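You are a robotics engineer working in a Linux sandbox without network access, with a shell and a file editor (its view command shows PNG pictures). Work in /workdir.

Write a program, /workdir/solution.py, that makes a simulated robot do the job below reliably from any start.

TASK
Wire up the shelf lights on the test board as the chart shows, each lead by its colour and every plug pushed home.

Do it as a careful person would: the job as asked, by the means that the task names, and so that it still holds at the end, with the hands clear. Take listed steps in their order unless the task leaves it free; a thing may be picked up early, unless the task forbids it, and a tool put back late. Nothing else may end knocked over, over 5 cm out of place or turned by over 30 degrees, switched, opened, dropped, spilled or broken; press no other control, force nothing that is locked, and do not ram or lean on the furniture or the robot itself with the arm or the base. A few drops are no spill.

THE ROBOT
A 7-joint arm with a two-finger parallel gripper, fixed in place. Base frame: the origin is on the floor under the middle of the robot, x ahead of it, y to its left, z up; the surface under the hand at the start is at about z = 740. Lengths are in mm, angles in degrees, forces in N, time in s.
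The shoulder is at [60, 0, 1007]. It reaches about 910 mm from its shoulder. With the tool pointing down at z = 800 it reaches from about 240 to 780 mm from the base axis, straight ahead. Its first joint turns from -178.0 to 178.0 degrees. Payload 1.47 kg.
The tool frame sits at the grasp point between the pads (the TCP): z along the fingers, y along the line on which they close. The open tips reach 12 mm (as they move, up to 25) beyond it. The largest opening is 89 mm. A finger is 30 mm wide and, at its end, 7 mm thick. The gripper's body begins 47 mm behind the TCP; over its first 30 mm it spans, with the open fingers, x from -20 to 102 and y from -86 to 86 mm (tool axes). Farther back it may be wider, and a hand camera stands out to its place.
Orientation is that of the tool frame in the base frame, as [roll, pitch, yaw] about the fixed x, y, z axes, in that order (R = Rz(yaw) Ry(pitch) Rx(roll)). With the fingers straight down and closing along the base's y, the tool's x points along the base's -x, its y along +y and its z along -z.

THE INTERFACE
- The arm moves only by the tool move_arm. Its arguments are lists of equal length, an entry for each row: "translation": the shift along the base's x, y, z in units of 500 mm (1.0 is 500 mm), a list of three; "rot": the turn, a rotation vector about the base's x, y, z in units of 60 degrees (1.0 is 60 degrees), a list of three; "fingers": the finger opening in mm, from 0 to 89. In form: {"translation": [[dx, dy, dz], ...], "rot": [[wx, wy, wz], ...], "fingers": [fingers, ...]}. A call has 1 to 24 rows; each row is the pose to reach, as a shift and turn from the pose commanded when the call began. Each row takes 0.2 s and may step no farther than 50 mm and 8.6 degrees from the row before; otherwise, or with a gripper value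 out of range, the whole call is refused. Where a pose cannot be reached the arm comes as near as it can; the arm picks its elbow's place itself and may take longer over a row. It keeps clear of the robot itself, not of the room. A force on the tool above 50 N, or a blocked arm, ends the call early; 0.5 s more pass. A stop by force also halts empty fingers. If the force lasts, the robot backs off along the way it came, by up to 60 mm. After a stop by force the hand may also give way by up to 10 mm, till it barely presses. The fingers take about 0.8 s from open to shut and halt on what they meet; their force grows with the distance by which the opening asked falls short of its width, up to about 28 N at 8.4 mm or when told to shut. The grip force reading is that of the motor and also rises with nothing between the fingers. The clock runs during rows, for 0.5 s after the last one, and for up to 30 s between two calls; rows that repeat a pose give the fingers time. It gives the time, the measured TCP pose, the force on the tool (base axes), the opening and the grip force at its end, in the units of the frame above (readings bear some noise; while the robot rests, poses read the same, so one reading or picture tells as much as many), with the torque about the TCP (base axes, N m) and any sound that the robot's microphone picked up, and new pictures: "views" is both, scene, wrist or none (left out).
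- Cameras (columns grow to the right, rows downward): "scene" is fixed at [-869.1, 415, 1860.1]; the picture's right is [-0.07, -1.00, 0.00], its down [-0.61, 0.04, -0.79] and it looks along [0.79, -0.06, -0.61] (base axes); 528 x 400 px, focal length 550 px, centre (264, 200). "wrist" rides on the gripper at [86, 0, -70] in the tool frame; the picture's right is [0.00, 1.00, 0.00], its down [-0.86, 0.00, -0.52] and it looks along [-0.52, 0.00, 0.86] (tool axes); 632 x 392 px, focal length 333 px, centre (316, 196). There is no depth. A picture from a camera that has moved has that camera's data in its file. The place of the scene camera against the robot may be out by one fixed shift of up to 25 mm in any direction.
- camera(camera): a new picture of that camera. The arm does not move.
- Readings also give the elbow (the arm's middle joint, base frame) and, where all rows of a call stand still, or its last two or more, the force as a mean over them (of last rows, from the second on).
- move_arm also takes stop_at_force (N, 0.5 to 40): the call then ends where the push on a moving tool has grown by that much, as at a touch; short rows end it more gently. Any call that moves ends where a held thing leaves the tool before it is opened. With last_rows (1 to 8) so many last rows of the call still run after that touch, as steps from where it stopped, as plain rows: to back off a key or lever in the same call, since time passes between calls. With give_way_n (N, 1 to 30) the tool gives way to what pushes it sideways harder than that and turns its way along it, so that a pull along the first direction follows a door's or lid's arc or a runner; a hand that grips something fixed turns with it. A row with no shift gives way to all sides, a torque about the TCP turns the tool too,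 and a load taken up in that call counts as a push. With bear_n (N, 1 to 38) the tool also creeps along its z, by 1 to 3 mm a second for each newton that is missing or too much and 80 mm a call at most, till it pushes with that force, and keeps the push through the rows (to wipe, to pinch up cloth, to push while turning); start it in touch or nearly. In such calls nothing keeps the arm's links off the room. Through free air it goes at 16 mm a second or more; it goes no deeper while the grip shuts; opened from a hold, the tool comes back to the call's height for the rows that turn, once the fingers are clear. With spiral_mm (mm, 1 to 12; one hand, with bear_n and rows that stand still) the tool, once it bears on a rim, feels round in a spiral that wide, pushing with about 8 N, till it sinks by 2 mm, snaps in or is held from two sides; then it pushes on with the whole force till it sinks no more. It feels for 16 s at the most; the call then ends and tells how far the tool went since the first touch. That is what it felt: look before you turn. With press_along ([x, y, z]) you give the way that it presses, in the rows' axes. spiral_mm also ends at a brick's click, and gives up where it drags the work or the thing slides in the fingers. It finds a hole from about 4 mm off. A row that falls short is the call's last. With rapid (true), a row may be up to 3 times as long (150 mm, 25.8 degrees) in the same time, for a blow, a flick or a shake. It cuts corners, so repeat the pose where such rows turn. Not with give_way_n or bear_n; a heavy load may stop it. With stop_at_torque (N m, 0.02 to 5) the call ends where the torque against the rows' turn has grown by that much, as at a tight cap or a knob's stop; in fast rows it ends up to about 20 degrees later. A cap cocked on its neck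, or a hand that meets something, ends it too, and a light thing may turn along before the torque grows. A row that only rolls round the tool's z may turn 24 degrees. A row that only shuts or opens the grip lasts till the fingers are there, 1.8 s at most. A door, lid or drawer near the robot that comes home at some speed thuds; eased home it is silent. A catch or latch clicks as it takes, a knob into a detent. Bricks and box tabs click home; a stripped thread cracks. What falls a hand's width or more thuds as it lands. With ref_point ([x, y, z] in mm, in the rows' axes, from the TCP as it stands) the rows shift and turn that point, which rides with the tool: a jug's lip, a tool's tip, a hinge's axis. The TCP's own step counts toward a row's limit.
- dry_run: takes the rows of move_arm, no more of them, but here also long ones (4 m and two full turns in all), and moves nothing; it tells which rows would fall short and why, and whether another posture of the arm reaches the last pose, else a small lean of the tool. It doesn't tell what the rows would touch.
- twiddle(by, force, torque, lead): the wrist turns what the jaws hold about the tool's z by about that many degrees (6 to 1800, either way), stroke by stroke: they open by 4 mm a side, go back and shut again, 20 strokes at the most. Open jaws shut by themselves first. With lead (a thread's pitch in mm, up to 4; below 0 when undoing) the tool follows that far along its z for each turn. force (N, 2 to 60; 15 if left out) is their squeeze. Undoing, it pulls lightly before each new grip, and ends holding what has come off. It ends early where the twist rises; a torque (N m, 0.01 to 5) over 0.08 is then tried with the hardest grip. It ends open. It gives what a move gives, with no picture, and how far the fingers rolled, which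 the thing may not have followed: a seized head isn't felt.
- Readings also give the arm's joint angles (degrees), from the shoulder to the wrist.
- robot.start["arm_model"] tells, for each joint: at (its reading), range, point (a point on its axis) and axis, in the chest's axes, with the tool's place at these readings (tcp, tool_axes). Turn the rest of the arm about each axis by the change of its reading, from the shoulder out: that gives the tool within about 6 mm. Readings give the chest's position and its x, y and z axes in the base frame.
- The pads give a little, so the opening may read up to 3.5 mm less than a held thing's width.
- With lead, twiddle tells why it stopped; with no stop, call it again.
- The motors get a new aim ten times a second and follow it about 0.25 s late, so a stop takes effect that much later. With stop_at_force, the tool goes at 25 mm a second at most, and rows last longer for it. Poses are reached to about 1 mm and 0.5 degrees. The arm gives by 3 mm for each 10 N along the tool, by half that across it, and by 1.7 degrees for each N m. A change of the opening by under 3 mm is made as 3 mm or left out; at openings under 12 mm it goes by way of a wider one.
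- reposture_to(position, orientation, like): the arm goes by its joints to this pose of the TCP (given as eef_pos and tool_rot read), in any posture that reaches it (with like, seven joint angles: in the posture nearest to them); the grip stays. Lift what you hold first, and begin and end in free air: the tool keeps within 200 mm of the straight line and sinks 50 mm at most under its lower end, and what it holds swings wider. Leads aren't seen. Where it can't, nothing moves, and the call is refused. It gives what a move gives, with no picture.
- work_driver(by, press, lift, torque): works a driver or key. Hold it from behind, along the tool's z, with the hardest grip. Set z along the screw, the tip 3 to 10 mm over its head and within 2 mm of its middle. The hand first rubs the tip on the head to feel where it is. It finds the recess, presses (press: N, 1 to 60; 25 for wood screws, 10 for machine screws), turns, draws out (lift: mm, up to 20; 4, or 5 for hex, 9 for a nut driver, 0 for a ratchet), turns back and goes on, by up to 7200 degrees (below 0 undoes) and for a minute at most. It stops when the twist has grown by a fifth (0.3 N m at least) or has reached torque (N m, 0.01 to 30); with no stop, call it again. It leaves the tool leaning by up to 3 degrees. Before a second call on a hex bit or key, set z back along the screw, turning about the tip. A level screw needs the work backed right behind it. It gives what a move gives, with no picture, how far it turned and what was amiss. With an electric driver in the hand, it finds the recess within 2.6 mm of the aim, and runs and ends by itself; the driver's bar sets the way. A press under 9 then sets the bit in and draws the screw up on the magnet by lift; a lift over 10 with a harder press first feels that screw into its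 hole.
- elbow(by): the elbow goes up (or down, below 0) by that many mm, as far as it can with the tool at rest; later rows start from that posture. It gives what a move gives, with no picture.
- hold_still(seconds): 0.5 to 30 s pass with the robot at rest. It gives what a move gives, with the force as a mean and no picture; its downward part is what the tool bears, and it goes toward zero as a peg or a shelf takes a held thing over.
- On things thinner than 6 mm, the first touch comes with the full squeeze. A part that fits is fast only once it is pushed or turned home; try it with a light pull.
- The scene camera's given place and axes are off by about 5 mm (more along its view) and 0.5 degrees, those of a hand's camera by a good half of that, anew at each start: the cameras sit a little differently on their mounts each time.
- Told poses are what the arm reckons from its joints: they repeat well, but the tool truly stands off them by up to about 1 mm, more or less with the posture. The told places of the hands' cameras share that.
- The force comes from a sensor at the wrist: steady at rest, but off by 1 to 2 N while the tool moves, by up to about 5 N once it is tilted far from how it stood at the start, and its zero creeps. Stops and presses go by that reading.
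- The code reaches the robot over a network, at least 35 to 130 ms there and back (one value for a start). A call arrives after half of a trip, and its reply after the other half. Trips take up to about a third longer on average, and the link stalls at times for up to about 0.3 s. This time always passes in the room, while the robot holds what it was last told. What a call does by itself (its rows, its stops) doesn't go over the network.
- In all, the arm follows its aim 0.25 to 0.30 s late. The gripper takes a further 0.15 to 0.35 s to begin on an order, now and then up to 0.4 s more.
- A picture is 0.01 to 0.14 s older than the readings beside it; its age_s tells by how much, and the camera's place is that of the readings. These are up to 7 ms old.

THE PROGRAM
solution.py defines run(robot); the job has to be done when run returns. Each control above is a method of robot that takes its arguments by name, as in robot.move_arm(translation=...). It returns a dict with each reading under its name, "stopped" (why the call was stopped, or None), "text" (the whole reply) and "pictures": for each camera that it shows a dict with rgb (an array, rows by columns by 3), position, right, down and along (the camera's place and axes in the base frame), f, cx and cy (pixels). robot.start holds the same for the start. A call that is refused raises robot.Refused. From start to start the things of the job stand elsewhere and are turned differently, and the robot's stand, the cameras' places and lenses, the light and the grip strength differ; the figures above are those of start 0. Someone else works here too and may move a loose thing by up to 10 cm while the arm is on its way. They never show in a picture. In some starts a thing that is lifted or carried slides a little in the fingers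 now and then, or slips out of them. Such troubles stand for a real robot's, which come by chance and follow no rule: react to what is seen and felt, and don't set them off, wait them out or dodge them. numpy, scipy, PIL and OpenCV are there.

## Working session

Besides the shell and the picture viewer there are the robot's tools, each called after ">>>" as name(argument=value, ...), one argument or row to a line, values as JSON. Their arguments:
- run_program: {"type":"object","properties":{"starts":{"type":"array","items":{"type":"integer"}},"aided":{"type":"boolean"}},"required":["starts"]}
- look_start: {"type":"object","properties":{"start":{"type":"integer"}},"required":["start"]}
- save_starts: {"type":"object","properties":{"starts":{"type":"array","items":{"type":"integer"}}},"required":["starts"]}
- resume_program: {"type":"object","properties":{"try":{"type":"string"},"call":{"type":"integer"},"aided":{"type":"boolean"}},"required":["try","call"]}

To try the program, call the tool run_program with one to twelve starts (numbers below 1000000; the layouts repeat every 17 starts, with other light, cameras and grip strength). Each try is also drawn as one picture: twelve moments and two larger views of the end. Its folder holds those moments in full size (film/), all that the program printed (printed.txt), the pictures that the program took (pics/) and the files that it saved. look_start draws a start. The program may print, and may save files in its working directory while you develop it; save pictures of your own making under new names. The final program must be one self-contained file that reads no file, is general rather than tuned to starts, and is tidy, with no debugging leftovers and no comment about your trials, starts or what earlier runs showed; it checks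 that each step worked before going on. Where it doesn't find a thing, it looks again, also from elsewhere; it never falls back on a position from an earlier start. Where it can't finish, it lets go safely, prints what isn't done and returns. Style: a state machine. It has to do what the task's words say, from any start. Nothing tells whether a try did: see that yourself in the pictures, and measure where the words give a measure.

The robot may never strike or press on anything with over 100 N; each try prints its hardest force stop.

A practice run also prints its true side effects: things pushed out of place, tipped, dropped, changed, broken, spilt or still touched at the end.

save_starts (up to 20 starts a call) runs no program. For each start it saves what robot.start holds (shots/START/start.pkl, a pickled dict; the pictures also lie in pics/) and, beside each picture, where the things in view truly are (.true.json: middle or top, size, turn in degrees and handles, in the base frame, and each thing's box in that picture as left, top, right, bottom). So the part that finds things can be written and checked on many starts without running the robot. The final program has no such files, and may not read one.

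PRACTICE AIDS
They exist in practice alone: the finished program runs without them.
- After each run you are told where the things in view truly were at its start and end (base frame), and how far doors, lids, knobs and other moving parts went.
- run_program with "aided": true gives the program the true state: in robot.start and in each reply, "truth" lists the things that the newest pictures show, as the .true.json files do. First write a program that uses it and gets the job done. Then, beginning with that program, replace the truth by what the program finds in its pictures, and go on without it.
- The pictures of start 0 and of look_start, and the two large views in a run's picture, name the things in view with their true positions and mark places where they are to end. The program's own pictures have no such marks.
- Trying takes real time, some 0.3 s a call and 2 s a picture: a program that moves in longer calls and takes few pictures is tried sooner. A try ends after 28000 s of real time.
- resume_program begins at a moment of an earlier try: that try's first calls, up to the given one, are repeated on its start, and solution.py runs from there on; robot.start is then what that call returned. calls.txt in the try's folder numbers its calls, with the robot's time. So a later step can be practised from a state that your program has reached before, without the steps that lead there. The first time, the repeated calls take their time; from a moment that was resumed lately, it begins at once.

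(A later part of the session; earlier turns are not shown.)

```bash
cd /workdir && cat src/a_head.py src/b_hand.py
```

```text
"""Wire up the shelf lights on the test board as the chart shows.

The robot finds the row of sockets, reads the chart, and then takes one plug
after the other from the table and pushes it into its socket until it clicks.
Lengths are in mm, angles in degrees, forces in N.
"""
import itertools
from collections import Counter
from dataclasses import dataclass
from enum import Enum, auto
from functools import cached_property

import cv2
import numpy as np
from scipy.ndimage import map_coordinates
from scipy.optimize import least_squares
from scipy.spatial import Delaunay
from scipy.spatial.transform import Rotation

COLOURS = ("red", "yellow", "blue", "green", "black")
SOCKET_COUNT = 2 * len(COLOURS)
UP = np.array([0.0, 0.0, 1.0])

# Sizes of the parts.
TABLE_GUESS = 740.0     # only to aim the first looks
SOCKET_HEIGHT = 44.0    # above the table
PLUG_RADIUS = 6.0
BODY_HALF = 13.5        # the plug's body reaches this far from its middle
PLUG_HALF = 24.3        # the pin ends this far ahead, the strain relief behind
PIN_RADIUS = 2.75
RELIEF_RADIUS = 3.3
CORD_RADIUS = 1.8
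SEATED_GAP = 13.0       # from the face to the middle of a plug that is home

# Sizes of the arm and the hand.
UPPER_ARM = 297.7
FOREARM = 351.1
ARM_SPAN = 640.0        # shoulder to wrist, nearly stretched
SHOULDER_ZERO = 10.2    # the upper arm's lean when joint 2 reads zero
ELBOW_ZERO = 22.9       # what joint 4 reads when the arm is straight
WRIST_OFFSET = 76.0
TOOL_LENGTH = 247.0     # wrist to TCP
FINGER_REACH = 25.0     # tips of nearly shut fingers beyond the TCP
FINGER_HALF = 15.0
FINGER_THICK = 7.0
WRIST_RANGE = 165.0
STIFFNESS = 6.0         # N for each mm that the arm gives across the tool
CAMERA_AHEAD = 86.0
CAMERA_ABOVE = 70.0
WIDE_OPEN = 88.0

NARROW = 21.0           # opening that passes round a plug
LOW_TIPS = 1.3          # finger tips above the table, to take a plug
HIGH_TIPS = 4.2         # the same where a cord lies beside it
PINCH_BACK = 6.0        # the fingers hold a plug this far behind its middle
LOOP_DEPTH = 185.0      # a plugged lead lies within this distance of the faces
PARKING_MARGIN = 65.0   # from a parked plug to the table's edge
TUG = 6.0               # a cord that pulls this hard is caught
MOST_MOVES = 30
PLUG_MATCH = 0.45       # least outline score of a plug


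# --------------------------------------------------------------------------
# Geometry
# --------------------------------------------------------------------------

def heading(angle):
    """Level unit vector at this angle from the base's x."""
    a = np.radians(angle)
    return np.stack([np.cos(a), np.sin(a), np.zeros_like(a)], axis=-1)


def angle_of(vector):
    return float(np.degrees(np.arctan2(vector[1], vector[0])))


def wrap(angle):
    return (angle + 180.0) % 360.0 - 180.0


def unit(vector):
    return vector / np.linalg.norm(vector, axis=-1, keepdims=True)


def turn_about(axis, angle):
    return Rotation.from_rotvec(np.asarray(axis) * angle, degrees=True).as_matrix()


def rotation_vector(matrix):
    return Rotation.from_matrix(matrix).as_rotvec(degrees=True)


def tool_axes(yaw, pitch=0.0, roll=0.0):
    """Fingers down with the camera's side toward yaw; pitch swings them that
    way, and roll swings them to the left of it."""
    lean = turn_about([1, 0, 0], roll) @ turn_about([0, 1, 0], -pitch)
    return turn_about(UP, yaw) @ lean @ np.diag([1.0, -1.0, -1.0])


def measured_pose(reading):
    axes = Rotation.from_euler("xyz", reading["tool_rot"], degrees=True).as_matrix()
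    return np.array(reading["eef_pos"], float), axes


def steps(reach, step):
    return np.arange(-reach, reach + step / 2.0, step)


def ramp(value, low, high):
    return np.clip((value - low) / (high - low), 0.0, 1.0)


# --------------------------------------------------------------------------
# The hand and its camera
# --------------------------------------------------------------------------

class View:
    """A picture of the hand camera, with the pose that it was taken from."""

    def __init__(self, reading, mount):
        picture = reading["pictures"]["wrist"]
        self.rgb = np.asarray(picture["rgb"], np.float32)
        self.focal = picture["f"]
        self.centre = np.array([picture["cx"], picture["cy"]]) - 0.5
        self.told_place = np.array(picture["position"], float)
        self.told_axes = Rotation.from_matrix(np.column_stack(
            [picture["right"], picture["down"], picture["along"]])).as_matrix()
        self.tcp, self.tool = measured_pose(reading)
        self.opening = reading["width"]
        self.set_mount(mount)

    def set_mount(self, mount):
        """Correct the camera's told pose by a shift and a turn in its own axes."""
        self.place = self.told_place + self.told_axes @ mount[:3]
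        self.axes = self.told_axes @ turn_about(mount[3:], 1.0)

    def project(self, points):
        local = (np.asarray(points) - self.place) @ self.axes
        return local[..., :2] / np.maximum(local[..., 2:], 1e-3) * self.focal + self.centre

    def rays(self, pixels):
        flat = (np.asarray(pixels, float) - self.centre) / self.focal
        return unit(np.concatenate([flat, np.ones_like(flat[..., :1])], axis=-1)) @ self.axes.T

    def on_level(self, pixels, height):
        rays = self.rays(pixels)
        return self.place + rays * (height - self.place[2]) / np.minimum(rays[..., 2:], -1e-3)

    def sample(self, image, points):
        """The image's values where these points show; zero outside the picture."""
        pixels = self.project(points).astype(np.float32)
        shape = pixels.shape[:-1]
        pixels = pixels.reshape(-1, shape[-1], 2)
        values = cv2.remap(image, pixels[..., 0], pixels[..., 1], cv2.INTER_LINEAR)
        return values.reshape(shape + image.shape[2:])

    @cached_property
    def clear(self):
        """1 where the picture shows the room, 0 where it shows the fingers."""
        clear = np.ones(self.rgb.shape[:2], np.float32)
        tip = FINGER_REACH - 13.0 * (self.opening / WIDE_OPEN) ** 2.5
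        for side in (-1.0, 1.0):
            for reach, thickness, depths in ((16.0, 9.0, (1.0, -25.0)), (17.0, 15.0, (-14.0, -40.0)),
                                             (16.0, 34.0, (-36.0, -56.0))):
                box = np.array([[x, side * (self.opening / 2.0 + y), tip + z] for x in (-reach, reach)
                                for y in (-1.0, thickness) for z in depths])
                pixels = self.project(self.tcp + box @ self.tool.T)
                cv2.fillConvexPoly(clear, cv2.convexHull(pixels.round().astype(np.int32)), 0.0)
        return cv2.erode(clear, np.ones((7, 7), np.uint8))

    @cached_property
    def balanced(self):
        """The picture without its colour cast, as told by the grey and white things in it."""
        top = self.rgb.max(axis=-1)
        grey = self.rgb[(np.ptp(self.rgb, axis=-1) < 0.3 * top) & (top > 60.0)]
        if len(grey) < 1000:
            return self.rgb
        return self.rgb / np.median(grey / grey.mean(axis=-1, keepdims=True), axis=0)

    @cached_property
    def darkness(self):
        """Rises by about one from the table to a black lead, whatever the light."""
        return (-2.2 * np.log(self.balanced.mean(axis=-1) + 8.0)).astype(np.float32)

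    @cached_property
    def colours(self):
        """For each lead colour, how well each pixel matches it, from 0 to 1."""
        red, green, blue = np.moveaxis(cv2.GaussianBlur(self.balanced, None, 0.6), -1, 0)
        light = np.maximum(np.maximum(red, green), blue)
        top = light + 10.0
        maps = {"red": ramp((red - np.maximum(green, blue)) / top, 0.3, 0.5),
                "yellow": ramp((np.minimum(red, green) - blue) / top, 0.3, 0.5)
                * ramp(green / top, 0.62, 0.72),
                "blue": ramp((blue - np.maximum(red, green)) / top, 0.14, 0.3),
                "green": ramp((green - np.maximum(red, blue)) / top, 0.12, 0.3)}
        coloured = cv2.dilate(np.max(list(maps.values()), axis=0), np.ones((5, 5), np.uint8))
        ground = self._ground(cv2.GaussianBlur(light, None, 1.5), 20.0)
        maps["black"] = ramp(light / (ground + 1.0), 0.8, 0.55) * (1.0 - coloured)
        return {colour: (match * self.clear).astype(np.float32) for colour, match in maps.items()}

    @cached_property
    def tint(self):
        """How well each pixel matches any of the bright lead colours."""
        return np.max([self.colours[colour] for colour in COLOURS if colour != "black"], axis=0)

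    @cached_property
    def cords(self):
        """As colours, but black only where it is as thin as a cord, which shadows are not."""
        light = cv2.GaussianBlur(self.balanced.max(axis=-1) * (1.0 - self.tint), None, 0.8)
        thin = ramp(light / (self._ground(light, 8.0) + 1.0), 0.75, 0.55)
        return dict(self.colours, black=(thin * self.colours["black"]).astype(np.float32))

    def _ground(self, light, width):
        """The brightness without the dark things that are narrower than this."""
        size = int(width * self.focal / max(self.place[2] - TABLE_GUESS, 100.0)) | 1
        return cv2.morphologyEx(light, cv2.MORPH_CLOSE,
                                cv2.getStructuringElement(cv2.MORPH_ELLIPSE, (size, size)))


class Hand:
    """Moves the tool and keeps track of the commanded pose."""

    def __init__(self, robot):
        self.robot = robot
        self.reading = robot.start
        self.opening = WIDE_OPEN
        self.mount = np.zeros(6)
        self.sounds = []
        self.shoulder = (np.array(robot.start["chest position"])
                         + np.array(robot.start["arm_model"]["point"][0]))
        self.adopt_measured_pose()

    def adopt_measured_pose(self):
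        self.place, self.axes = self.measured

    @property
    def measured(self):
        return measured_pose(self.reading)

    @property
    def width(self):
        return self.reading["width"]

    @property
    def force(self):
        return np.array(self.reading.get("mean force", self.reading["ft_force"]), float)

    def bearing(self, point):
        return angle_of(point - self.shoulder)

    def _wrist(self, place, axes):
        """Where the wrist is at this pose, seen from the shoulder."""
        arm = place - TOOL_LENGTH * axes[:, 2] - self.shoulder
        return arm - WRIST_OFFSET * unit(arm - (arm @ axes[:, 2]) * axes[:, 2])

    def excess_reach(self, place, axes):
        """By how much this pose lies beyond the arm's reach."""
        return np.linalg.norm(self._wrist(place, axes)) - ARM_SPAN

    def within_reach(self, place, axes, spare=15.0):
        """The place, drawn toward the shoulder as far as needed."""
        inward = -heading(self.bearing(place))
        while self.excess_reach(place, axes) > -spare:
            place = place + 2.0 * inward
        return place

    def _swing(self, place, axes):
        """The turn about the vertical to these axes that the last joint allows."""
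        joint = self.reading["joint angles"][6]
        now = angle_of(self.axes[:, 1])
        swing = wrap(angle_of(axes[:, 1]) - now)
        travel = wrap(self.bearing(place) - self.bearing(self.place))
        return swing + 360.0 * round((joint + travel - swing) / 360.0)

    def move(self, place=None, axes=None, opening=None, step=45.0, settle=0, look=False,
             **options):
        """Go straight to a pose. Returns False if the move ended early."""
        place = self.place if place is None else np.array(place, float)
        axes = self.axes if axes is None else axes
        self.opening = self.opening if opening is None else opening
        origin, first = self.place, self.axes
        swing = self._swing(place, axes)
        lean = rotation_vector(turn_about(UP, -swing) @ axes @ first.T)
        count = int(np.ceil(max(np.linalg.norm(place - origin) / step,
                                np.hypot(abs(swing) + abs(lean[2]), np.linalg.norm(lean)) / 8.0,
                                1.0)))
        shares = list(np.arange(1, count + 1) / count) + [1.0] * settle
        path = [(origin + s * (place - origin),
                 turn_about(UP, s * swing) @ turn_about(lean, s) @ first) for s in shares]
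        for begin in range(0, len(path), 20):
            rows = path[begin:begin + 20]
            if look and begin + 20 >= len(path):
                options["views"] = "wrist"
            self._note(self.robot.move_arm(
                translation=[((p - self.place) / 500.0).tolist() for p, _ in rows],
                rot=[(rotation_vector(a @ self.axes.T) / 60.0).tolist() for _, a in rows],
                fingers=[float(self.opening)] * len(rows), **options))
            self.place, self.axes = rows[-1]
            if self.reading["stopped"] or "bear_n" in options:
                self.adopt_measured_pose()
                return False
        return True

    def aim(self, place, axes, **options):
        """Go to a pose, then make up for what the arm falls short of it. False if it met something."""
        if not self.move(place, axes, settle=1, **options):
            return False
        for _ in range(2):
            error = place - self.measured[0]
            if 0.5 < np.linalg.norm(error) < 4.0 and not self.move(self.place + error, settle=1, **options):
                return False
        return True

    def _easy_posture(self, place, axes):
        """Joint angles for about this pose, with the elbow up and the forearm not rolled."""
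        wrist = self._wrist(place, axes)
        span = min(np.linalg.norm(wrist), ARM_SPAN)
        at_shoulder, at_wrist = (np.degrees(np.arccos((near ** 2 + span ** 2 - far ** 2) / (2 * near * span)))
                                 for near, far in itertools.permutations((UPPER_ARM, FOREARM)))
        bearing = self.bearing(place)
        raised = np.degrees(np.arccos(wrist[2] / np.linalg.norm(wrist))) - at_shoulder - SHOULDER_ZERO
        bent = at_shoulder + at_wrist + ELBOW_ZERO
        lean = np.degrees(np.arcsin(axes[:, 2] @ heading(bearing)))
        return [bearing, raised, 0.0, bent, 0.0, 180.0 - raised - bent - lean,
                wrap(bearing - angle_of(axes[:, 1]) - 90.0)]

    def travel(self, place, axes):
        """Take the empty hand to a pose high in free air, in an easy posture."""
        like = self._easy_posture(place, axes)
        if abs(self._swing(place, axes)) < 60.0:
            self.move(place, axes, WIDE_OPEN, settle=1)
            if np.abs(np.subtract(like, self.reading["joint angles"])).max() < 20.0:
                return
        elif self.opening < WIDE_OPEN:
            self.move(opening=WIDE_OPEN)
        try:
            self._note(self.robot.reposture_to(
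                position=place.tolist(), like=[float(joint) for joint in like],
                orientation=Rotation.from_matrix(axes).as_euler("xyz", degrees=True).tolist()))
            self.adopt_measured_pose()
        except self.robot.Refused:
            self.move(place, axes, WIDE_OPEN, settle=1)

    def _note(self, reading):
        self.reading = reading
        self.sounds += [line for line in reading["text"].splitlines() if line.startswith("heard")]

    def view(self):
        """The picture from where the hand stands."""
        if "wrist" not in (self.reading.get("pictures") or {}):
            self.reading = dict(self.reading, pictures=self.robot.camera(camera="wrist")["pictures"])
        return View(self.reading, self.mount)

    def look_from(self, place, axes):
        self.travel(self.within_reach(place, axes), axes)
        return self.view()
```

```bash
cd /workdir && cat src/g_plan.py src/h_job.py | head -c 29000
```

```text
# --------------------------------------------------------------------------
# Choosing what to do next
# --------------------------------------------------------------------------

@dataclass
class Move:
    """Where to take hold of a lead, and where to bring it: a socket or a spot on the table."""
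    plug: Plug
    socket: int = None
    spot: np.ndarray = None
    link: int = None        # of the cord, if the plug itself can't be taken


@dataclass
class Held:
    """How a plug or cord sits in the fingers."""
    centre: np.ndarray      # in the tool's axes
    pitch: float            # of the tool, when the plug is level


def upright_axes(hand, point, yaw):
    """Fingers down, as near to this yaw as the last joint allows."""
    bearing = hand.bearing(point)
    return tool_axes(bearing + np.clip(wrap(yaw - bearing), -WRIST_RANGE, WRIST_RANGE))


def grasp_pose(hand, point, yaw, tips):
    """The pose with this point between the fingers and their tips at this height,
    leaning outward as far as the reach needs; None if that is too far."""
    for lean in np.arange(0.0, 13.0):
        axes = turn_about(heading(hand.bearing(point) - 90.0), lean) @ upright_axes(hand, point, yaw)
        corner = abs(axes[2, :2]) @ [FINGER_HALF, NARROW / 2.0 + FINGER_THICK]
        place = point - (FINGER_REACH + (point[2] - tips - corner) / axes[2, 2]) * axes[:, 2]
        if hand.excess_reach(place, axes) < -3.0:
            return place, axes
    return None


class Planner:
    """Picks the lead that can be plugged in with the least trouble. A plugged lead lies in a loop
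    in front of its sockets, so loose plugs are first moved from there to the table's near edge."""

    def __init__(self, hand, board, chart):
        self.hand, self.board, self.chart = hand, board, chart
        self.scene = None
        self.seated = set()         # sockets whose plug has clicked
        self.lodged = set()         # sockets that may hold a plug which is not home
        self.setbacks = Counter()   # by colour
        self.layers = set()         # pairs of an upper and a lower lead

    def update(self, scene):
        self.scene = scene
        for plug in scene.plugs:
            for upper in scene.crossings(plug):
                self.layers = self.layers - {(plug.colour, upper)} | {(upper, plug.colour)}

    def plugs(self, colour):
        return sorted((plug for plug in self.scene.plugs if plug.colour == colour),
                      key=lambda plug: -self.board.offset(plug.centre))

    def sockets(self, colour):
        return [index for index, wanted in enumerate(self.chart) if wanted == colour]

    def next_move(self):
        colours = [colour for colour in COLOURS if self.plugs(colour)]
        if not colours:
            return None
        colour = min(colours, key=self.trouble)
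        trace('plan', {c: round(self.trouble(c), 1) for c in colours}, [a[2] + '/' + b[2] for a, b in self.layers])  # dev
        in_the_way = self.in_the_way(colour)
        if in_the_way:
            return self.clearing_move(min(in_the_way, key=lambda plug: (
                not self.can_take(plug), len(self.scene.crossings(plug)), self.board.gap(plug.centre))))
        free = [index for index in self.sockets(colour) if index not in self.seated]
        plug, socket = min(itertools.product(self.plugs(colour), free), key=lambda pair: self.detour(*pair))
        if self.can_take(plug) and not self.threaded(plug):
            return Move(plug, socket=socket)
        return self.clearing_move(plug)

    def begun(self, colour):
        return any(index in self.seated for index in self.sockets(colour))

    def trouble(self, colour):
        plugs = self.plugs(colour)
        above = [upper for upper, lower in self.layers if lower == colour and self.plugs(upper)]
        return (len(self.in_the_way(colour)) + 3.5 * len(above) + 1.5 * self.setbacks[colour]
                + sum(not self.can_take(plug) for plug in plugs) - 12.0 * self.begun(colour)
                + 4.0 * (len(plugs) + self.begun(colour) < 2))

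    def in_the_way(self, colour):
        """The other leads' loose plugs that lie where this lead will be drawn along or end up."""
        board = self.board
        left, right = board.offsets[self.sockets(colour)]
        middle = (left + right) / 2.0
        corners = [board.point([left + 30.0, left + 30.0, middle + 45.0, middle - 45.0, right - 30.0, right - 30.0],
                               [0.0, 110.0, LOOP_DEPTH, LOOP_DEPTH, 110.0, 0.0], board.table)]
        if not self.begun(colour):
            corners += [plug.outline for plug in self.plugs(colour)]
        swept = Delaunay(np.vstack(corners)[:, :2])
        return [plug for plug in self.scene.plugs
                if plug.colour != colour and board.gap(plug.centre) < LOOP_DEPTH + PLUG_HALF
                and self.setbacks[plug.colour] < 5 and not self.begun(plug.colour)
                and np.any((swept.find_simplex(plug.outline[:, :2]) >= 0) & (board.gap(plug.outline) < LOOP_DEPTH))]

    def detour(self, plug, socket):
        """How much it disturbs the lead's other end to bring this plug to this socket first."""
        board = self.board
        plugs = self.plugs(plug.colour)
        if len(plugs) < 2:
            return np.linalg.norm(board.socket(socket) - plug.centre)
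        is_left = plug is plugs[0]
        partner = plugs[1] if is_left else plugs[0]
        tail = board.socket(socket) - (SEATED_GAP + PLUG_HALF) * board.inward
        aside = board.offset(tail - partner.centre)
        spare = 290.0 - np.linalg.norm(tail - partner.tail)
        return (max(-spare, 0.4 * spare * (board.gap(partner.centre) > LOOP_DEPTH))
                + 30.0 * (is_left != (socket == self.sockets(plug.colour)[0]))
                + 80.0 * ramp(-aside if is_left else aside, -30.0, 0.0)
                + 150.0 * (abs(aside) < 50.0 and board.gap(partner.centre) < 90.0)
                + 0.2 * board.gap(plug.centre) + 200.0 * (not self.can_take(plug))
                + 2.0 * self.scene.beside(plug.pinch, plug.yaw))

    def room_for_fingers(self, point, yaw):
        """Whether the fingers can come down here, within reach and clear of the board and its plugs."""
        board = self.board
        along, aside = (a.reshape(-1, 1) for a in np.meshgrid(steps(16.0, 8.0), steps(40.0, 8.0)))
        patch = point + along * heading(yaw) + aside * heading(yaw + 90.0)
        apart = abs(board.offset(patch)[:, None] - board.offsets[list(self.seated)])
        on_plug = np.any(apart < 8.0, axis=1) & (board.gap(patch) < SEATED_GAP + PLUG_HALF)
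        return (board.gap(patch).min() > 2.0 and not on_plug.any()
                and grasp_pose(self.hand, point, yaw, board.table + LOW_TIPS) is not None)

    def can_take(self, plug):
        return (self.room_for_fingers(plug.pinch, plug.yaw)
                and self.scene.over(plug, -PLUG_HALF, BODY_HALF - 2.0) < 5.0)

    def threaded(self, plug):
        """Whether its cord runs under a plugged lead, round which it might pull tight."""
        return self.setbacks[plug.colour] % 3 < 2 and any(
            not self.plugs(other) for other in self.scene.crossings(plug))

    def clearing_move(self, plug):
        """Bring a plug to the table's near edge, by its cord if need be."""
        if self.can_take(plug) and not self.threaded(plug):
            return Move(plug, spot=self.parking_spot(plug, plug.centre))
        return self.dragging_move(plug)

    def dragging_move(self, plug):
        scene = self.scene
        covered = max([link for other, link in scene.crossings(plug).items() if not self.plugs(other)], default=-1)
        links = [link for link in range(3, len(plug.cord) - 2)
                 if self.room_for_fingers(plug.cord[link], plug.cord_yaw(link))
                 and self.board.gap(plug.cord[link]) < self.board.depth - 10.0]
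        if not links:
            return Move(plug, spot=self.parking_spot(plug, plug.centre))
        link = min(links, key=lambda link: link + 15.0 * (link <= covered) + 2.0 * scene.cord_within(
            scene.others(plug.colour), plug.cord[link], plug.cord_yaw(link), steps(17.0, 1.0), steps(18.0, 1.0)))
        return Move(plug, spot=self.parking_spot(plug, plug.cord[link], 60.0), link=link)

    def parking_spot(self, plug, start, at_least=0.0):
        """A free spot near the table's edge, in its lead's own lane: a plug that is
        taken across another loose lead may wind its cord round it."""
        board, scene = self.board, self.scene
        offsets = np.arange(board.offsets[-1] - 40.0, board.offsets[0] + 40.0, 5.0)
        row = board.depth - PARKING_MARGIN
        spots = board.point(offsets, row, start[2])
        room = scene.room(scene.others(plug.colour), [other for other in scene.plugs if other is not plug])
        room = np.min([scene.at(room, spots + ahead * board.inward) for ahead in (-20.0, 0.0, 20.0)], axis=0)

        def lane(end):
            nearest = np.argmax(board.gap(end.outline) > min(row - 25.0, board.gap(end.outline).max() - 1.0))
            return board.offset(end.outline[nearest])

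        own = self.plugs(plug.colour)
        middle = np.mean([lane(end) for end in own])
        wanted = middle + (32.0 if plug is own[0] else -32.0) * (len(own) - 1)
        anchor = middle
        for partner in own:
            if partner is not plug and board.gap(partner.centre) > LOOP_DEPTH + 15.0:
                anchor = board.offset(partner.centre)
                wanted = anchor + 2.0 * (wanted - middle)
        fences = np.array([lane(other) for other in scene.plugs
                           if other.colour != plug.colour and board.gap(other.outline).max() > LOOP_DEPTH])
        beyond = np.any((fences - anchor) * (offsets[:, None] - fences) > 0.0, axis=1)
        far = np.array([self.hand.excess_reach(spot, tool_axes(board.yaw)) > -20.0 for spot in spots])
        cost = (abs(offsets - wanted) + 6.0 * np.maximum(28.0 - room, 0.0) + 200.0 * beyond
                + 500.0 * (far | (np.linalg.norm(spots - start, axis=1) < at_least)))
        return spots[cost.argmin()]


# --------------------------------------------------------------------------
# The job
# --------------------------------------------------------------------------

class State(Enum):
    FIND_BOARD = auto()
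    FIND_SOCKETS = auto()
    FEEL_TABLE = auto()
    READ_CHART = auto()
    SURVEY = auto()
    APPROACH = auto()
    GRIP_PLUG = auto()
    GRIP_CORD = auto()
    UNPLUG = auto()
    PARK = auto()
    CARRY = auto()
    INSERT = auto()
    SHOVE = auto()
    RELEASE = auto()
    FINISH = auto()
    END = auto()


class Job:
    """The state machine. Each state is the method of its name and returns the next state."""

    def __init__(self, robot):
        self.hand = Hand(robot)
        self.visits = Counter()
        self.board = None
        self.sightings = []     # of each socket's ring
        self.planner = None
        self.move = None
        self.held = None        # the held plug or cord, in the tool's axes
        self.idle_force = None

    def run(self):
        state = State.FIND_BOARD
        while state is not State.END:
            trace(state.name)  # dev
            self.visits[state] += 1
            state = getattr(self, state.name.lower())()

    # ---- Looking at the board ----

    def outward_gaze(self, place, wanted):
        """A way to look from the robot's side, as near to the wanted one as the last joint allows."""
        bearing = self.hand.bearing(place)
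        off = wrap(wanted - bearing)
        return bearing + np.copysign(max(abs(off), 25.0), off)

    def look_at_sockets(self, offset, skew=None):
        hand, board = self.hand, self.board
        again = self.visits[State.FIND_SOCKETS] - 1
        camera = board.point(offset, 135.0 + 15.0 * again, board.height + 170.0 - 10.0 * again)
        if skew is None:
            gaze = self.outward_gaze(camera + CAMERA_AHEAD * board.inward, board.yaw)
        else:
            gaze = hand.bearing(camera) + skew
        view = hand.look_from(camera + CAMERA_AHEAD * heading(gaze) - CAMERA_ABOVE * UP,
                              tool_axes(gaze + 180.0))
        return [(view, pixel) for pixel in find_rings(view, board.height, [board.yaw])]

    def look_down(self, offset, gap=75.0, height=200.0):
        board = self.board
        return self.hand.look_from(board.point(offset, gap, board.table + height), tool_axes(board.yaw))

    def find_board(self):
        """Sweep round until a row of sockets shows."""
        hand = self.hand
        if self.visits[State.FIND_BOARD] > 3:
            return State.FINISH
        radius = (400.0, 470.0, 340.0)[self.visits[State.FIND_BOARD] - 1]
        height = TABLE_GUESS + SOCKET_HEIGHT
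        side = np.sign(hand.reading["joint angles"][6])
        first = hand.bearing(hand.place)
        seen = []
        for bearing in sorted(steps(90.0, 30.0) + first % 30.0, key=lambda bearing: abs(bearing - first)):
            place = hand.shoulder + radius * heading(bearing)
            place[2] = TABLE_GUESS + 290.0
            view = hand.look_from(place, tool_axes(bearing + side * 30.0 + 180.0))
            seen += [(view, pixel) for pixel in find_rings(view, height, bearing + steps(60.0, 30.0))]
            self.board, self.sightings = rough_board(seen, height)
            if len(self.sightings) >= 4:
                return State.FIND_SOCKETS
        return State.FIND_BOARD

    def find_sockets(self):
        """Follow the row to both ends, then look at it from two sides to learn how the camera sits."""
        hand, height = self.hand, self.board.height
        earlier = [sighting for group in self.sightings for sighting in group]
        stations, seen = [], []
        while len(stations) < 8:
            offsets = self.board.offsets
            wanted = [*offsets, *(offsets[1:] + offsets[:-1]) / 2.0]
            if len(offsets) < SOCKET_COUNT:
                wanted += [offsets[0] + 70.0, offsets[-1] - 70.0]
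            wanted = [offset for offset in wanted if all(abs(offset - done) > 105.0 for done in stations)]
            if not wanted:
                break
            stations.append(min(wanted, key=lambda offset: abs(offset - self.board.offset(hand.place))))
            seen += self.look_at_sockets(stations[-1])
            self.board, _ = rough_board(earlier + seen, height)
        side = np.sign(hand.reading["joint angles"][6])
        ahead = np.clip(self.board.offset(hand.shoulder), offsets[-1] + 150.0, offsets[0] - 150.0)
        for way in (side, -side):
            seen += self.look_at_sockets(ahead - way * 70.0, way * 65.0)
        self.board, self.sightings = rough_board(earlier + seen, height)
        if len(self.sightings) == SOCKET_COUNT:
            self.board, hand.mount, error = adjust_board(self.board, self.sightings)
            if error < 0.6:
                return State.FEEL_TABLE
        return State.FIND_SOCKETS if self.visits[State.FIND_SOCKETS] < 3 else State.FINISH

    def feel_table(self):
        """Touch a bare spot of the table: the pictures don't tell heights well enough."""
        hand, board = self.hand, self.board
        offset = board.middle + 100.0 * (self.visits[State.FEEL_TABLE] - 1)
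        view = self.look_down(offset)
        scene = Scene(board, [view])
        heights = []
        for aside in (-50.0, 50.0):
            spot = scene.bare_spot(board.point(offset + aside, 120.0, board.table))
            hand.move(spot + 110.0 * UP, opening=NARROW)
            hand.move(spot + (FINGER_REACH + 14.0) * UP, settle=1)
            if not hand.move(spot + (FINGER_REACH - 14.0) * UP, step=2.0, stop_at_force=4.0):
                heights.append(hand.measured[0][2] - FINGER_REACH)
            hand.move(spot + 110.0 * UP)
        hand.move(spot + 200.0 * UP)
        trace('felt', np.round(heights, 1))  # dev
        if len(heights) < 2 or np.ptp(heights) > 1.2:
            return State.FEEL_TABLE if self.visits[State.FEEL_TABLE] < 3 else State.FINISH
        board.height = np.mean(heights) + SOCKET_HEIGHT
        self.board, hand.mount, _ = adjust_board(board, self.sightings)
        view.set_mount(hand.mount)
        self.board.depth = table_depth(self.board, [view])
        trace(np.round([self.board.yaw, self.board.distance, self.board.height, self.board.middle, self.board.depth], 1), round(_, 2))  # dev
        _pickle.dump((self.board.__dict__, hand.mount), open('board.pkl', 'wb'))  # dev
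        return State.READ_CHART

    def read_chart(self):
        board = self.board
        for aside, gap, height in ((0.0, 70.0, 350.0), (70.0, 90.0, 330.0), (-70.0, 90.0, 330.0),
                                   (0.0, 130.0, 380.0), (150.0, 70.0, 350.0), (-150.0, 70.0, 350.0)):
            place = board.point(board.middle + aside, gap, board.table + height)
            view = self.hand.look_from(place, tool_axes(self.outward_gaze(place, board.yaw) + 180.0, -30.0))
            chart = read_chart(view, board)
            trace(''.join(c[2] for c in chart or ['no?']))  # dev
            if chart:
                self.planner = Planner(self.hand, board, chart)
                return State.SURVEY
        return State.FINISH

    # ---- Looking at the leads ----

    def check_seated(self, views):
        """Make sure that the plugs which have clicked are still home."""
        board, planner = self.board, self.planner

        def is_home(view, index):
            plug = seated_plug(view, planner.chart[index], board, index)
            trace('seated', index, round(plug.score, 2), round(board.gap(plug.centre), 1))  # dev
            return plug.score > 0.55 and abs(board.gap(plug.centre) - SEATED_GAP) < 3.0

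        for index in sorted(planner.seated):
            nearest = min(views, key=lambda view: np.linalg.norm(view.place - board.socket(index)))
            if not (is_home(nearest, index) or any(
                    is_home(self.look_down(board.offsets[index] + aside, 85.0, 160.0), index)
                    for aside in (0.0, 45.0, -45.0))):
                planner.seated.remove(index)
                planner.lodged.add(index)

    def loose_plugs(self, view, colour):
        board, planner = self.board, self.planner
        plugged = [view.on_level(view.project(board.socket(index) - SEATED_GAP * board.inward),
                                 board.table + PLUG_RADIUS)
                   for index in planner.sockets(colour) if index in planner.seated]
        return [plug for plug in find_plugs(view, colour, board)
                if all(np.linalg.norm(plug.centre - spot) > 15.0 for spot in plugged)]

    def survey(self):
        """Look over the whole table and choose the next move."""
        board, planner = self.board, self.planner
        stations = board.middle + np.array([260.0, 0.0, -260.0])
        if board.offset(self.hand.place) < board.middle:
            stations = stations[::-1]
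        scene = Scene(board, [self.look_down(offset) for offset in stations])
        self.check_seated(scene.views)
        if len(planner.seated) == SOCKET_COUNT or self.visits[State.SURVEY] > MOST_MOVES:
            return State.FINISH
        if planner.lodged:
            return State.UNPLUG
        for colour in COLOURS:
            missing = len(set(planner.sockets(colour)) - planner.seated)
            if missing:
                plugs = distinct([plug for view in scene.views for plug in self.loose_plugs(view, colour)])
                for plug in plugs:
                    plug.cord = scene.follow_cord(plug)
                plugs.sort(key=lambda plug: -plug.score - 0.05 * min(len(plug.cord), 5))
                scene.plugs += plugs[:missing]
        planner.update(scene)
        self.move = planner.next_move()
        if self.move is None:
            return State.FINISH
        trace(self.move.plug.colour, self.where(self.move.plug.centre), int(wrap(self.move.plug.yaw - board.yaw)), '>', self.move.socket if self.move.spot is None else self.where(self.move.spot), 'link %d' % self.move.link if self.move.link else '')  # dev
        return State.APPROACH

    def where(self, point):  # dev
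        return '(%d,%d)' % (self.board.offset(point) - self.board.middle, self.board.gap(point))  # dev

    # ---- Taking hold ----

    def setback(self, state=State.RELEASE):
        self.planner.setbacks[self.move.plug.colour] += 1
        trace('SETBACK!')  # dev
        return state

    def hover(self, point, yaw):
        """Bring the open hand high over a point, with the camera's side toward yaw."""
        axes = upright_axes(self.hand, point, yaw)
        above = point - 25.0 * heading(yaw)
        above[2] = self.board.table + 195.0
        self.hand.travel(self.hand.within_reach(above, axes), axes)

    def approach(self):
        """Look at the plug from close by: it may have been moved."""
        hand, plug = self.hand, self.move.plug
        self.hover(plug.centre, plug.yaw)
        hand.move(hand.place - 90.0 * UP, opening=60.0, settle=1, look=True)
        plugs = [other for other in self.loose_plugs(hand.view(), plug.colour)
                 if np.linalg.norm(other.centre - plug.centre) < 10.0 and other.axis @ plug.axis > 0.9]
        if not plugs:
            return self.setback()
        plug.centre, plug.yaw = plugs[0].centre, plugs[0].yaw
        return State.GRIP_PLUG if self.move.link is None else State.GRIP_CORD

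    def lower_fingers(self, point, yaw, tips):
        """Feel the way down round this point, till the tips are at this height above the table.
        Returns the height that they have reached."""
        hand = self.hand
        pose = grasp_pose(hand, point, yaw, self.board.table + tips)
        if pose is None:
            return np.inf
        place, axes = pose
        hand.move(hand.within_reach(place + 72.0 * UP, axes, 0.0), axes, NARROW, settle=2)
        if hand.move(place + 16.0 * UP, stop_at_force=5.0):
            hand.aim(place, axes, step=2.0, stop_at_force=4.0)
        trace('short', round(hand.measured[0][2] - place[2], 1), 'lean', int(np.degrees(np.arccos(min(1, -axes[2, 2]))) + 0.5))  # dev
        return tips + hand.measured[0][2] - place[2]

    def close_on(self, point, axis):
        """Shut the fingers and note how they hold what is there."""
        self.hand.move(opening=0.0, look=True)
        place, axes = self.hand.measured
        self.held = Held(axes.T @ (point - place) * [1.0, 0.0, 1.0],
                         np.degrees(np.arcsin(axes[:, 2] @ axis)))
        trace('w', self.hand.width)  # dev

    def holds_plug(self):
        return abs(self.hand.width - 2.0 * PLUG_RADIUS - 0.4) < 0.9

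    def grip_plug(self):
        hand, plug = self.hand, self.move.plug
        wanted = HIGH_TIPS if self.planner.scene.beside(plug.pinch, plug.yaw) > 4.0 else LOW_TIPS
        tips = self.lower_fingers(plug.pinch, plug.yaw, wanted)
        if tips > HIGH_TIPS + 0.8:
            return self.setback()
        if hand.reading["stopped"]:
            hand.move(hand.place + 0.5 * UP)
        self.close_on(plug.centre, plug.axis)
        if not self.holds_plug():
            return self.setback()
        return State.PARK if self.move.socket is None else State.CARRY

    def grip_cord(self):
        hand, plug, link = self.hand, self.move.plug, self.move.link
        self.planner.setbacks[plug.colour] += 1
        self.hover(plug.cord[link], plug.cord_yaw(link))
        if self.lower_fingers(plug.cord[link], plug.cord_yaw(link), 0.5) > 2.0:
            return State.RELEASE
        self.close_on(plug.cord[link], heading(plug.cord_yaw(link)))
        return State.PARK if 1.0 < hand.width < 9.0 else State.RELEASE

    def unplug(self):
        """Draw out a plug that is not home, to lay it down and take it afresh."""
        hand, board, planner = self.hand, self.board, self.planner
        index = planner.lodged.pop()
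        view = self.look_down(board.offsets[index], 85.0, 160.0)
        plug = seated_plug(view, planner.chart[index], board, index)
        if plug.score < 0.3:
            return State.SURVEY
        self.move = Move(plug, socket=index)
        self.held = Held(np.array([PINCH_BACK + 2.0, 0.0, FINGER_REACH - PLUG_RADIUS]), 0.0)
        gap = max(board.gap(plug.centre), SEATED_GAP)
        hand.move(*self.pose_at_socket(gap, 40.0), opening=NARROW, settle=2)
        if not hand.move(*self.pose_at_socket(gap), stop_at_force=5.0):
            return self.setback()
        hand.move(opening=0.0)
        if hand.width < PLUG_RADIUS:
            return self.setback()
        hand.move(hand.place - 35.0 * board.inward, step=2.0, stop_at_force=40.0)
        plug.cord = plug.tail[None]
        self.move = Move(plug, spot=planner.scene.bare_spot(board.point(board.offsets[index], 110.0, board.table)) + 4.0 * UP)
        return self.setback(State.PARK)

    # ---- Moving a lead ----

    def park(self):
        """Lay the held plug or cord down on its spot, or short of it if the cord gets tight."""
        hand, move = self.hand, self.move
        axes = tool_axes(self.board.yaw, self.held.pitch) if move.link is None else hand.axes
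        place = move.spot - axes @ self.held.centre
        height = max(place[2] + 22.0, hand.place[2])
        start = np.r_[hand.place[:2], height]
        if not (hand.move(start, stop_at_force=TUG) and hand.move(np.r_[place[:2], height], axes, stop_at_force=TUG)):
            hand.move(0.8 * hand.place + 0.2 * start)
            self.planner.setbacks[move.plug.colour] += 1
        hand.move(np.r_[hand.place[:2], place[2] + 0.5], step=3.0, stop_at_force=4.0)
        return State.RELEASE

    def pose_at_socket(self, gap, rise=0.0):
        """The pose that holds the plug's middle this far in front of its socket,
        rolled round the plug as far as the reach needs."""
        hand, board = self.hand, self.board
        socket = board.socket(self.move.socket)
        side = np.sign(wrap(hand.bearing(socket) - board.yaw))
        for roll in np.arange(0.0, 40.0):
            axes = turn_about(board.inward, side * roll) @ tool_axes(board.yaw, self.held.pitch)
            if hand.excess_reach(socket - axes @ self.held.centre, axes) < -5.0:
                break
        return socket - gap * board.inward + rise * UP - axes @ self.held.centre, axes

    def held_centre(self):
        place, axes = self.hand.measured
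        return place + axes @ self.held.centre

    def put_back(self):
        """Lay the held plug down in front of the board, to take it afresh."""
        board = self.board
        near = board.point(board.offset(self.move.plug.centre + self.hand.place) / 2.0, 200.0, board.table)
        self.move = Move(self.move.plug, spot=self.planner.scene.bare_spot(near) + 4.0 * UP)
        return self.setback(State.PARK)

    def carry(self):
        """Take the plug over the other leads to the front of its socket."""
        hand = self.hand
        lifted = hand.within_reach(hand.place + 56.0 * UP, hand.axes, 0.0), hand.axes
        for place, axes in (lifted, self.pose_at_socket(55.0, 18.0)):
            if not hand.move(place, axes, step=25.0, stop_at_force=TUG):
                return self.put_back() if self.holds_plug() else self.setback()
        hand.move(*self.pose_at_socket(50.0), step=20.0, settle=1, look=True)
        return State.INSERT if self.holds_plug() else self.setback()

    # ---- Plugging in ----

    def clicked(self):
        return any("snap" in sound for sound in self.hand.sounds)

    def push(self, most, least_gap):
        """Push straight in by small steps, giving way sideways, till it clicks or won't go on.
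        Ends without force on the plug."""
        hand, board = self.hand, self.board
        profile = []  # dev
        for _ in range(20):
            force = hand.force - self.idle_force
            ahead = -force @ board.inward
            profile.append('%.0f:%d' % (board.gap(self.held_centre()), ahead))  # dev
            if self.clicked() or ahead > most or board.gap(self.held_centre()) < least_gap:
                break
            aside = force + ahead * board.inward
            if not hand.move(hand.place + 1.5 * board.inward + 0.5 * aside / STIFFNESS, settle=2):
                break
        trace(*profile[-4:], np.round(hand.axes.T @ force)[1:], hand.sounds)  # dev
        for _ in range(2):
            hand.move(hand.place + (hand.force - self.idle_force) / STIFFNESS, settle=2)
        if self.clicked():
            self.planner.seated.add(self.move.socket)
        return self.clicked()

    def insert(self):
        """Feel the pin into the hole and push it home."""
        hand, board = self.hand, self.board
        place, axes = self.pose_at_socket(PLUG_HALF + 4.0)
        hand.aim(place, axes, step=15.0)
        self.idle_force = hand.force
        hand.sounds.clear()
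        hand.move(hand.place + 9.0 * board.inward, step=1.0, stop_at_force=6.0)
        first = board.gap(self.held_centre())  # dev
        if not self.clicked():
            hand.move(set
```

```bash
cd /workdir && sed -n '/def insert/,$p' src/h_job.py; cat src/dev.py src/f_table.py src/e_plugs.py; cat tmp/tr.py
```

```text
    def insert(self):
        """Feel the pin into the hole and push it home."""
        hand, board = self.hand, self.board
        place, axes = self.pose_at_socket(PLUG_HALF + 4.0)
        hand.aim(place, axes, step=15.0)
        self.idle_force = hand.force
        hand.sounds.clear()
        hand.move(hand.place + 9.0 * board.inward, step=1.0, stop_at_force=6.0)
        first = board.gap(self.held_centre())  # dev
        if not self.clicked():
            hand.move(settle=2, bear_n=10.0, spiral_mm=4.0, press_along=board.inward.tolist())
        mouth = self.held_centre() + hand.axes @ axes.T @ board.inward * board.gap(self.held_centre())
        trace('in %.0f>%.0f' % (first, board.gap(self.held_centre())), np.round(axes.T @ (mouth - board.socket(self.move.socket)), 1)[1:])  # dev
        if not self.holds_plug():
            return self.setback()
        if board.gap(self.held_centre()) > PLUG_HALF - 3.0 and not self.clicked():
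            hand.move(*self.pose_at_socket(55.0, 5.0), step=10.0)
            return self.put_back()
        hand.move(mouth + axes @ hand.axes.T @ (hand.place - mouth), axes, settle=2)
        self.entered = board.gap(self.held_centre())
        return State.RELEASE if self.push(24.0, SEATED_GAP - 2.0) else State.SHOVE

    def shove(self):
        """A tight plug slides in the fingers, so push on its body from behind."""
        hand, board = self.hand, self.board
        hand.move(opening=NARROW - 4.0)
        self.held.centre[0] += BODY_HALF + FINGER_HALF - PINCH_BACK
        hand.move(hand.place - (self.entered + 2.0 - board.gap(self.held_centre())) * board.inward, step=10.0)
        hand.move(opening=0.0)
        trace('SHOVE w', hand.width)  # dev
        if self.push(40.0, SEATED_GAP - 4.0):
            return State.RELEASE
        self.planner.lodged.add(self.move.socket)
        return self.setback()

    def release(self):
        """Let go and draw the hand up, clear of the board."""
        hand, board = self.hand, self.board
        hand.move(opening=NARROW)
        hand.move(hand.place - 3.0 * board.inward - 30.0 * hand.axes[:, 2])
        axes = tool_axes(angle_of(hand.axes[:, 0]))
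        above = board.point(board.offset(hand.place), max(board.gap(hand.place), 45.0), board.table + 160.0)
        hand.move(hand.within_reach(above, axes), axes)
        return State.SURVEY

    def finish(self):
        """The hand is open and high above the table by now; tell how far the job got."""
        if self.planner is None:
            print("Not done: could not make out the board and its chart; no lead is plugged in.")
            return State.END
        for index, colour in enumerate(self.planner.chart):
            if index not in self.planner.seated:
                print(f"Not done: no {colour} plug is home in socket {index + 1} from the left.")
        print(f"{len(self.planner.seated)} of {SOCKET_COUNT} plugs are home.")
        return State.END


def run(robot):
    Job(robot).run()




# ---- development shim (not in the final program) ----
import pickle as _pickle, time as _time, traceback as _tb
_STD=('clock','eef_pos','tool_rot','ft_force','wrist_torque','width','grip_force','joint','elbow','chest')
class _Spy:
    def __init__(s,robot):
        s._r=robot; s.start=robot.start; s.Refused=robot.Refused; s.n=0
        s.f=open('log.pkl','wb'); s.t=open('trace.txt','w'); _pickle.dump((0,'start',{},robot.start),s.f)
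    def __getattr__(s,name):
        fn=getattr(s._r,name)
        def call(**k):
            r=fn(**k); s.n+=1
            opt={a:b for a,b in k.items() if a not in('translation','rot','fingers')}
            _pickle.dump((s.n,name,opt,r),s.f); s.f.flush()
            ex=[l[:110] for l in r.get('text','').split('\n') if not l.startswith(_STD)]
            print(s.n,name,r.get('clock'),r.get('eef_pos'),r.get('tool_rot'),'F',r.get('ft_force'),'w',r.get('width'),'J',[int(j) for j in r.get('joint angles',[])],opt,ex,file=s.t,flush=True)
            return r
        return call
_run=run
def run(robot):
    global _spy
    _spy=_Spy(robot)
    _run(_spy)
def trace(*a):
    print('   #',*a,file=_spy.t,flush=True)
# --------------------------------------------------------------------------
# What lies on the table
# --------------------------------------------------------------------------

class Scene:
    """The table in front of the board, put together from several views."""

    CELL = 1.25
    LINK = 5.0      # between the points of a followed cord

    def __init__(self, board, views):
        self.board = board
        self.views = views
        self.first = board.offsets[-1] - 150.0
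        offsets = np.arange(self.first, board.offsets[0] + 150.0, self.CELL)
        self.points = board.point(*np.meshgrid(offsets, np.arange(0.0, board.depth, self.CELL)),
                                  board.table + CORD_RADIUS)
        nearness = [(view.sample(view.clear, self.points) > 0.99)
                    / np.linalg.norm(self.points - view.place, axis=-1) for view in views]
        nearest = np.argmax(nearness, axis=0)
        self.seen = np.max(nearness, axis=0) > 0.0
        self.leads = {colour: np.choose(nearest, [view.sample(view.cords[colour], self.points)
                                                  for view in views]) for colour in COLOURS}
        self.plugs = []

    def at(self, image, points):
        cells = [(self.board.gap(points)) / self.CELL, (self.board.offset(points) - self.first) / self.CELL]
        return map_coordinates(image, cells, order=1)

    def others(self, colour):
        """Where the leads of all other colours lie."""
        return np.max([lead for other, lead in self.leads.items() if other != colour], axis=0)

    def room(self, taken, plugs):
        """For each cell, how far it is to the next taken cell or to one of these plugs."""
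        taken = taken > 0.5
        for plug in plugs:
            taken |= np.linalg.norm(self.points - plug.centre, axis=-1) < BODY_HALF
        return self.CELL * cv2.distanceTransform((~taken).astype(np.uint8), cv2.DIST_L2, 5)

    def bare_spot(self, near):
        """A spot close to this point with nothing round it."""
        room = self.room(np.maximum(self.others(None), ~self.seen), self.plugs)
        cost = np.linalg.norm(self.points - near, axis=-1) + 30.0 * np.maximum(40.0 - room, 0.0)
        cost[abs(self.board.gap(self.points) - self.board.depth / 2.0) > self.board.depth / 2.0 - 45.0] = np.inf
        return self.points[np.unravel_index(cost.argmin(), cost.shape)]

    def follow_cord(self, plug):
        """Points along the plug's half of the cord, as far as it can be followed."""
        own = cv2.GaussianBlur(self.leads[plug.colour], None, 0.8)
        near_others = cv2.dilate(self.others(plug.colour), np.ones((5, 5), np.uint8))
        likely = np.maximum(own, 0.4 * near_others)
        turns = np.array([-18.0, -9.0, -3.0, 0.0, 3.0, 9.0, 18.0])
        paths = (plug.tail + (CORD_RADIUS - PLUG_RADIUS) * UP)[None, None]
        yaws, scores = np.array([plug.yaw + 180.0]), np.zeros(1)
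        for _ in range(46):
            yaws = yaws[:, None] + turns
            ends = paths[:, -1:] + self.LINK * heading(yaws)
            scores = scores[:, None] + self.at(likely, ends) - (turns / 40.0) ** 2
            kept = np.unravel_index(np.argsort(-scores, axis=None)[:150], scores.shape)
            paths = np.concatenate([paths[kept[0]], ends[kept][:, None]], axis=1)
            yaws, scores = yaws[kept], scores[kept]
        return paths[0, :np.cumsum(self.at(np.maximum(own, 0.2 * near_others), paths[0]) - 0.25).argmax() + 1]

    def crossings(self, plug):
        """The other leads that lie over this plug's cord, each with the last link that it covers."""
        hidden = self.at(self.leads[plug.colour], fine := resample(plug.cord, 5)) < 0.3
        covered = {colour: np.flatnonzero(hidden & (self.at(lead, fine) > 0.7))
                   for colour, lead in self.leads.items() if colour != plug.colour}
        return {colour: links[-1] // 5 for colour, links in covered.items() if len(links)}

    def cord_within(self, image, centre, yaw, alongs, asides):
        """About how many mm of cord lie in this patch round a point."""
        along, aside = (a[..., None] for a in np.meshgrid(alongs, asides))
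        patch = centre + along * heading(yaw) + aside * heading(yaw + 90.0)
        return float(self.at(image, patch).sum()) / (2.0 * CORD_RADIUS)

    def beside(self, centre, yaw):
        """How much cord lies where the fingers come down round this point."""
        return self.cord_within(self.others(None), centre, yaw, steps(FINGER_HALF, 1.0),
                                np.r_[-18.0:-9.0, 10.0:19.0])

    def over(self, plug, first, last):
        """How much of other cords lies on this stretch of a plug."""
        return self.cord_within(self.others(plug.colour), plug.centre, plug.yaw,
                                np.arange(first, last), steps(3.0, 1.0))


def resample(path, parts):
    """The path with each link cut into so many parts."""
    shares = np.arange(0.0, len(path) - 0.99, 1.0 / parts)
    return np.column_stack([np.interp(shares, np.arange(len(path)), axis) for axis in path.T])


# --------------------------------------------------------------------------
# Finding the plugs
# --------------------------------------------------------------------------

@dataclass
class Plug:
    """A plug as seen: its middle, and the way its pin points."""
    colour: str
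    centre: np.ndarray
    yaw: float
    score: float = 0.0
    cord: np.ndarray = None     # points along its cord, from the tail on

    @property
    def axis(self):
        return heading(self.yaw)

    @property
    def tail(self):
        return self.centre - PLUG_HALF * self.axis

    @property
    def pinch(self):
        return self.centre - PINCH_BACK * self.axis

    @property
    def outline(self):
        """Points along the plug and its cord."""
        return np.vstack([self.centre + PLUG_HALF * self.axis, self.centre, self.cord])

    def cord_yaw(self, link):
        """The way of its cord at this link, toward the plug."""
        return angle_of(self.cord[link - 2] - self.cord[link + 2])


def plug_scores(view, colour, centres, axes, seated=False):
    """How well the outline of a plug at each of these poses shows, up to 1."""
    sight = unit(centres - view.place)
    aside = unit(np.cross(sight, axes))
    slant = np.sum(sight * axes, axis=-1, keepdims=True)
    skew = abs(slant) / np.sqrt(1.0 - slant ** 2)
    shade = view.darkness if colour == "black" else view.colours[colour]

    def values(image, alongs, asides):
        spots = [centres + a * axes + b * aside for a in alongs for b in asides]
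        return view.sample(image, np.stack(spots, axis=-2))

    def edge(inside, outside):
        contrast = np.tanh(2.0 * (values(shade, *inside) - values(shade, *outside)))
        return (contrast * values(view.clear, *outside)).mean(axis=-1)

    def sides(alongs, inner, outer):
        return [edge((alongs, [way * inner]), (alongs, [way * outer])) for way in (-1.0, 1.0)]

    def end(along, asides, way):
        step = way * (1.4 + 0.8 * skew)
        return edge(([along - step], asides), ([along + step], asides))

    body = (-10.0, -5.0, 0.0) if seated else (-10.0, -5.0, 0.0, 5.0, 10.0)
    root = BODY_HALF + skew * np.where(slant < 0.0, -PIN_RADIUS, PLUG_RADIUS)
    flanks = sides(body, 4.6, 7.6)
    neck = np.mean(sides([-18.0 - 4.0 * skew - k for k in (0.0, 2.5, 5.0)], 1.0, 5.0), axis=0)
    ends = [end(-BODY_HALF - 3.3 * skew, (-5.0, 5.0), -1.0)]
    if not seated:
        ends += [end(root, (-1.0, 0.0, 1.0), 1.0), end(BODY_HALF + 4.0 * skew, (-4.5, 4.5), 1.0)]
    fill = values(view.colours[colour], body, (-4.0, -2.0, 2.0, 4.0)).mean(axis=-1)
    if colour != "black" or seated:
        return np.mean(flanks + ends + [neck], axis=0) * ramp(fill, 0.1, 0.5)

    # A shadow is as dark as a black body, so the bright pin has to show as well.
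    pin = [root + k for k in (2.0, 3.5, 5.0)]
    glint = np.min([values(shade, pin, [b]) for b in (-1.2, 0.0, 1.2)], axis=0)
    shine = np.min([np.tanh(2.0 * (values(shade, pin, [b]) - glint)).mean(axis=-1)
                    for b in (-4.2, 4.2)], axis=0)
    tint = values(view.tint, body, (-7.0, -3.0, 3.0, 7.0)).mean(axis=-1)
    outline = np.mean([np.max(flanks, axis=0), np.mean(flanks, axis=0), neck, shine] + ends, axis=0)
    return outline * ramp(np.min(ends, axis=0), -0.8, 0.8) * ramp(fill, 0.1, 0.4) * ramp(tint, 0.4, 0.15)


def best_poses(view, plug, turns, shifts, sides, count=1, seated=False):
    """The plugs that match best among these turns and shifts of a given one."""
    turn, shift, side = (a.ravel() for a in np.meshgrid(turns, shifts, sides))
    yaws = plug.yaw + turn
    centres = plug.centre + shift[:, None] * heading(yaws) + side[:, None] * heading(yaws + 90.0)
    scores = plug_scores(view, plug.colour, centres, heading(yaws), seated)
    return [Plug(plug.colour, centres[best], wrap(yaws[best]), float(scores[best]))
            for best in np.argsort(-scores)[:count]]


def find_plugs(view, colour, board):
    """The plugs of this colour that lie on the table, the likeliest first."""
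    offsets = np.arange(board.offsets[-1] - 180.0, board.offsets[0] + 180.0, 1.5)
    grid = board.point(*np.meshgrid(offsets, np.arange(0.0, board.depth - 5.0, 1.5)),
                       board.table + PLUG_RADIUS)
    thick = cv2.GaussianBlur(view.sample(view.colours[colour], grid), None, 2.7)
    plugs = []
    for column, row, value in strongest_peaks(thick, 16 if colour == "black" else 6, 8):
        if value < 0.45:
            break
        seed = Plug(colour, grid[int(row), int(column)], 0.0)
        for rough in best_poses(view, seed, steps(176.0, 8.0), steps(9.0, 1.5), steps(7.5, 1.5), 4):
            if rough.score > 0.25:
                plugs += best_poses(view, rough, steps(6.0, 1.5), steps(1.6, 0.4), steps(1.2, 0.4))
    return distinct([plug for plug in plugs if plug.score > PLUG_MATCH
                     and board.gap(plug.centre) < board.depth - 5.0])


def seated_plug(view, colour, board, index):
    """The best match for a plug of this colour in this socket."""
    plug = Plug(colour, board.socket(index) - (SEATED_GAP + 5.0) * board.inward, board.yaw)
    return best_poses(view, plug, steps(18.0, 3.0), steps(9.0, 0.5), steps(6.0, 0.75), seated=True)[0]


def distinct(plugs):
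    """The plugs without second sightings of the same one, the likeliest first."""
    def same(plug, other):
        apart = plug.centre - other.centre
        return abs(apart @ other.axis) < 30.0 and abs(apart @ np.cross(UP, other.axis)) < 9.0

    kept = []
    for plug in sorted(plugs, key=lambda plug: -plug.score):
        if not any(same(plug, other) for other in kept):
            kept.append(plug)
    return kept


import sys,re
verbose='-v' in sys.argv
for run in [a for a in sys.argv[1:] if a[0]!='-']:
    out=f'== {run} ';k=-1;n=0
    for l in open(f'/workdir/runs/{run}/trace.txt'):
        l=l.rstrip()
        if l.startswith('   #'):
            t=l[5:]
            if t=='SURVEY': k+=1;out+=f'\n{k}c{n} '
            if re.fullmatch('[A-Z_]+',t) or (t.startswith('plan') and not verbose): continue
            if t.startswith('seated'):
                _,i,sc,g=t.split()[:4]
                if float(sc)>.7 and 11.5<float(g)<16: continue
            t=re.sub(r'short -?0\.[0-6] lean 0|^w 12\.[0-6]','',t).replace("['heard: snap']",'OK')
            out+=t.strip()+' ' if t.strip() else ''
        else:
            n=l.split()[0];m=re.search(r'(stopped in row \d+: (?!it sank|the force on the tool changed)|heard: (?!snap)).{0,45}',l)
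            if m: out+=f'!!{n} {m.group(0)[:62]}; '
    print(out)
```

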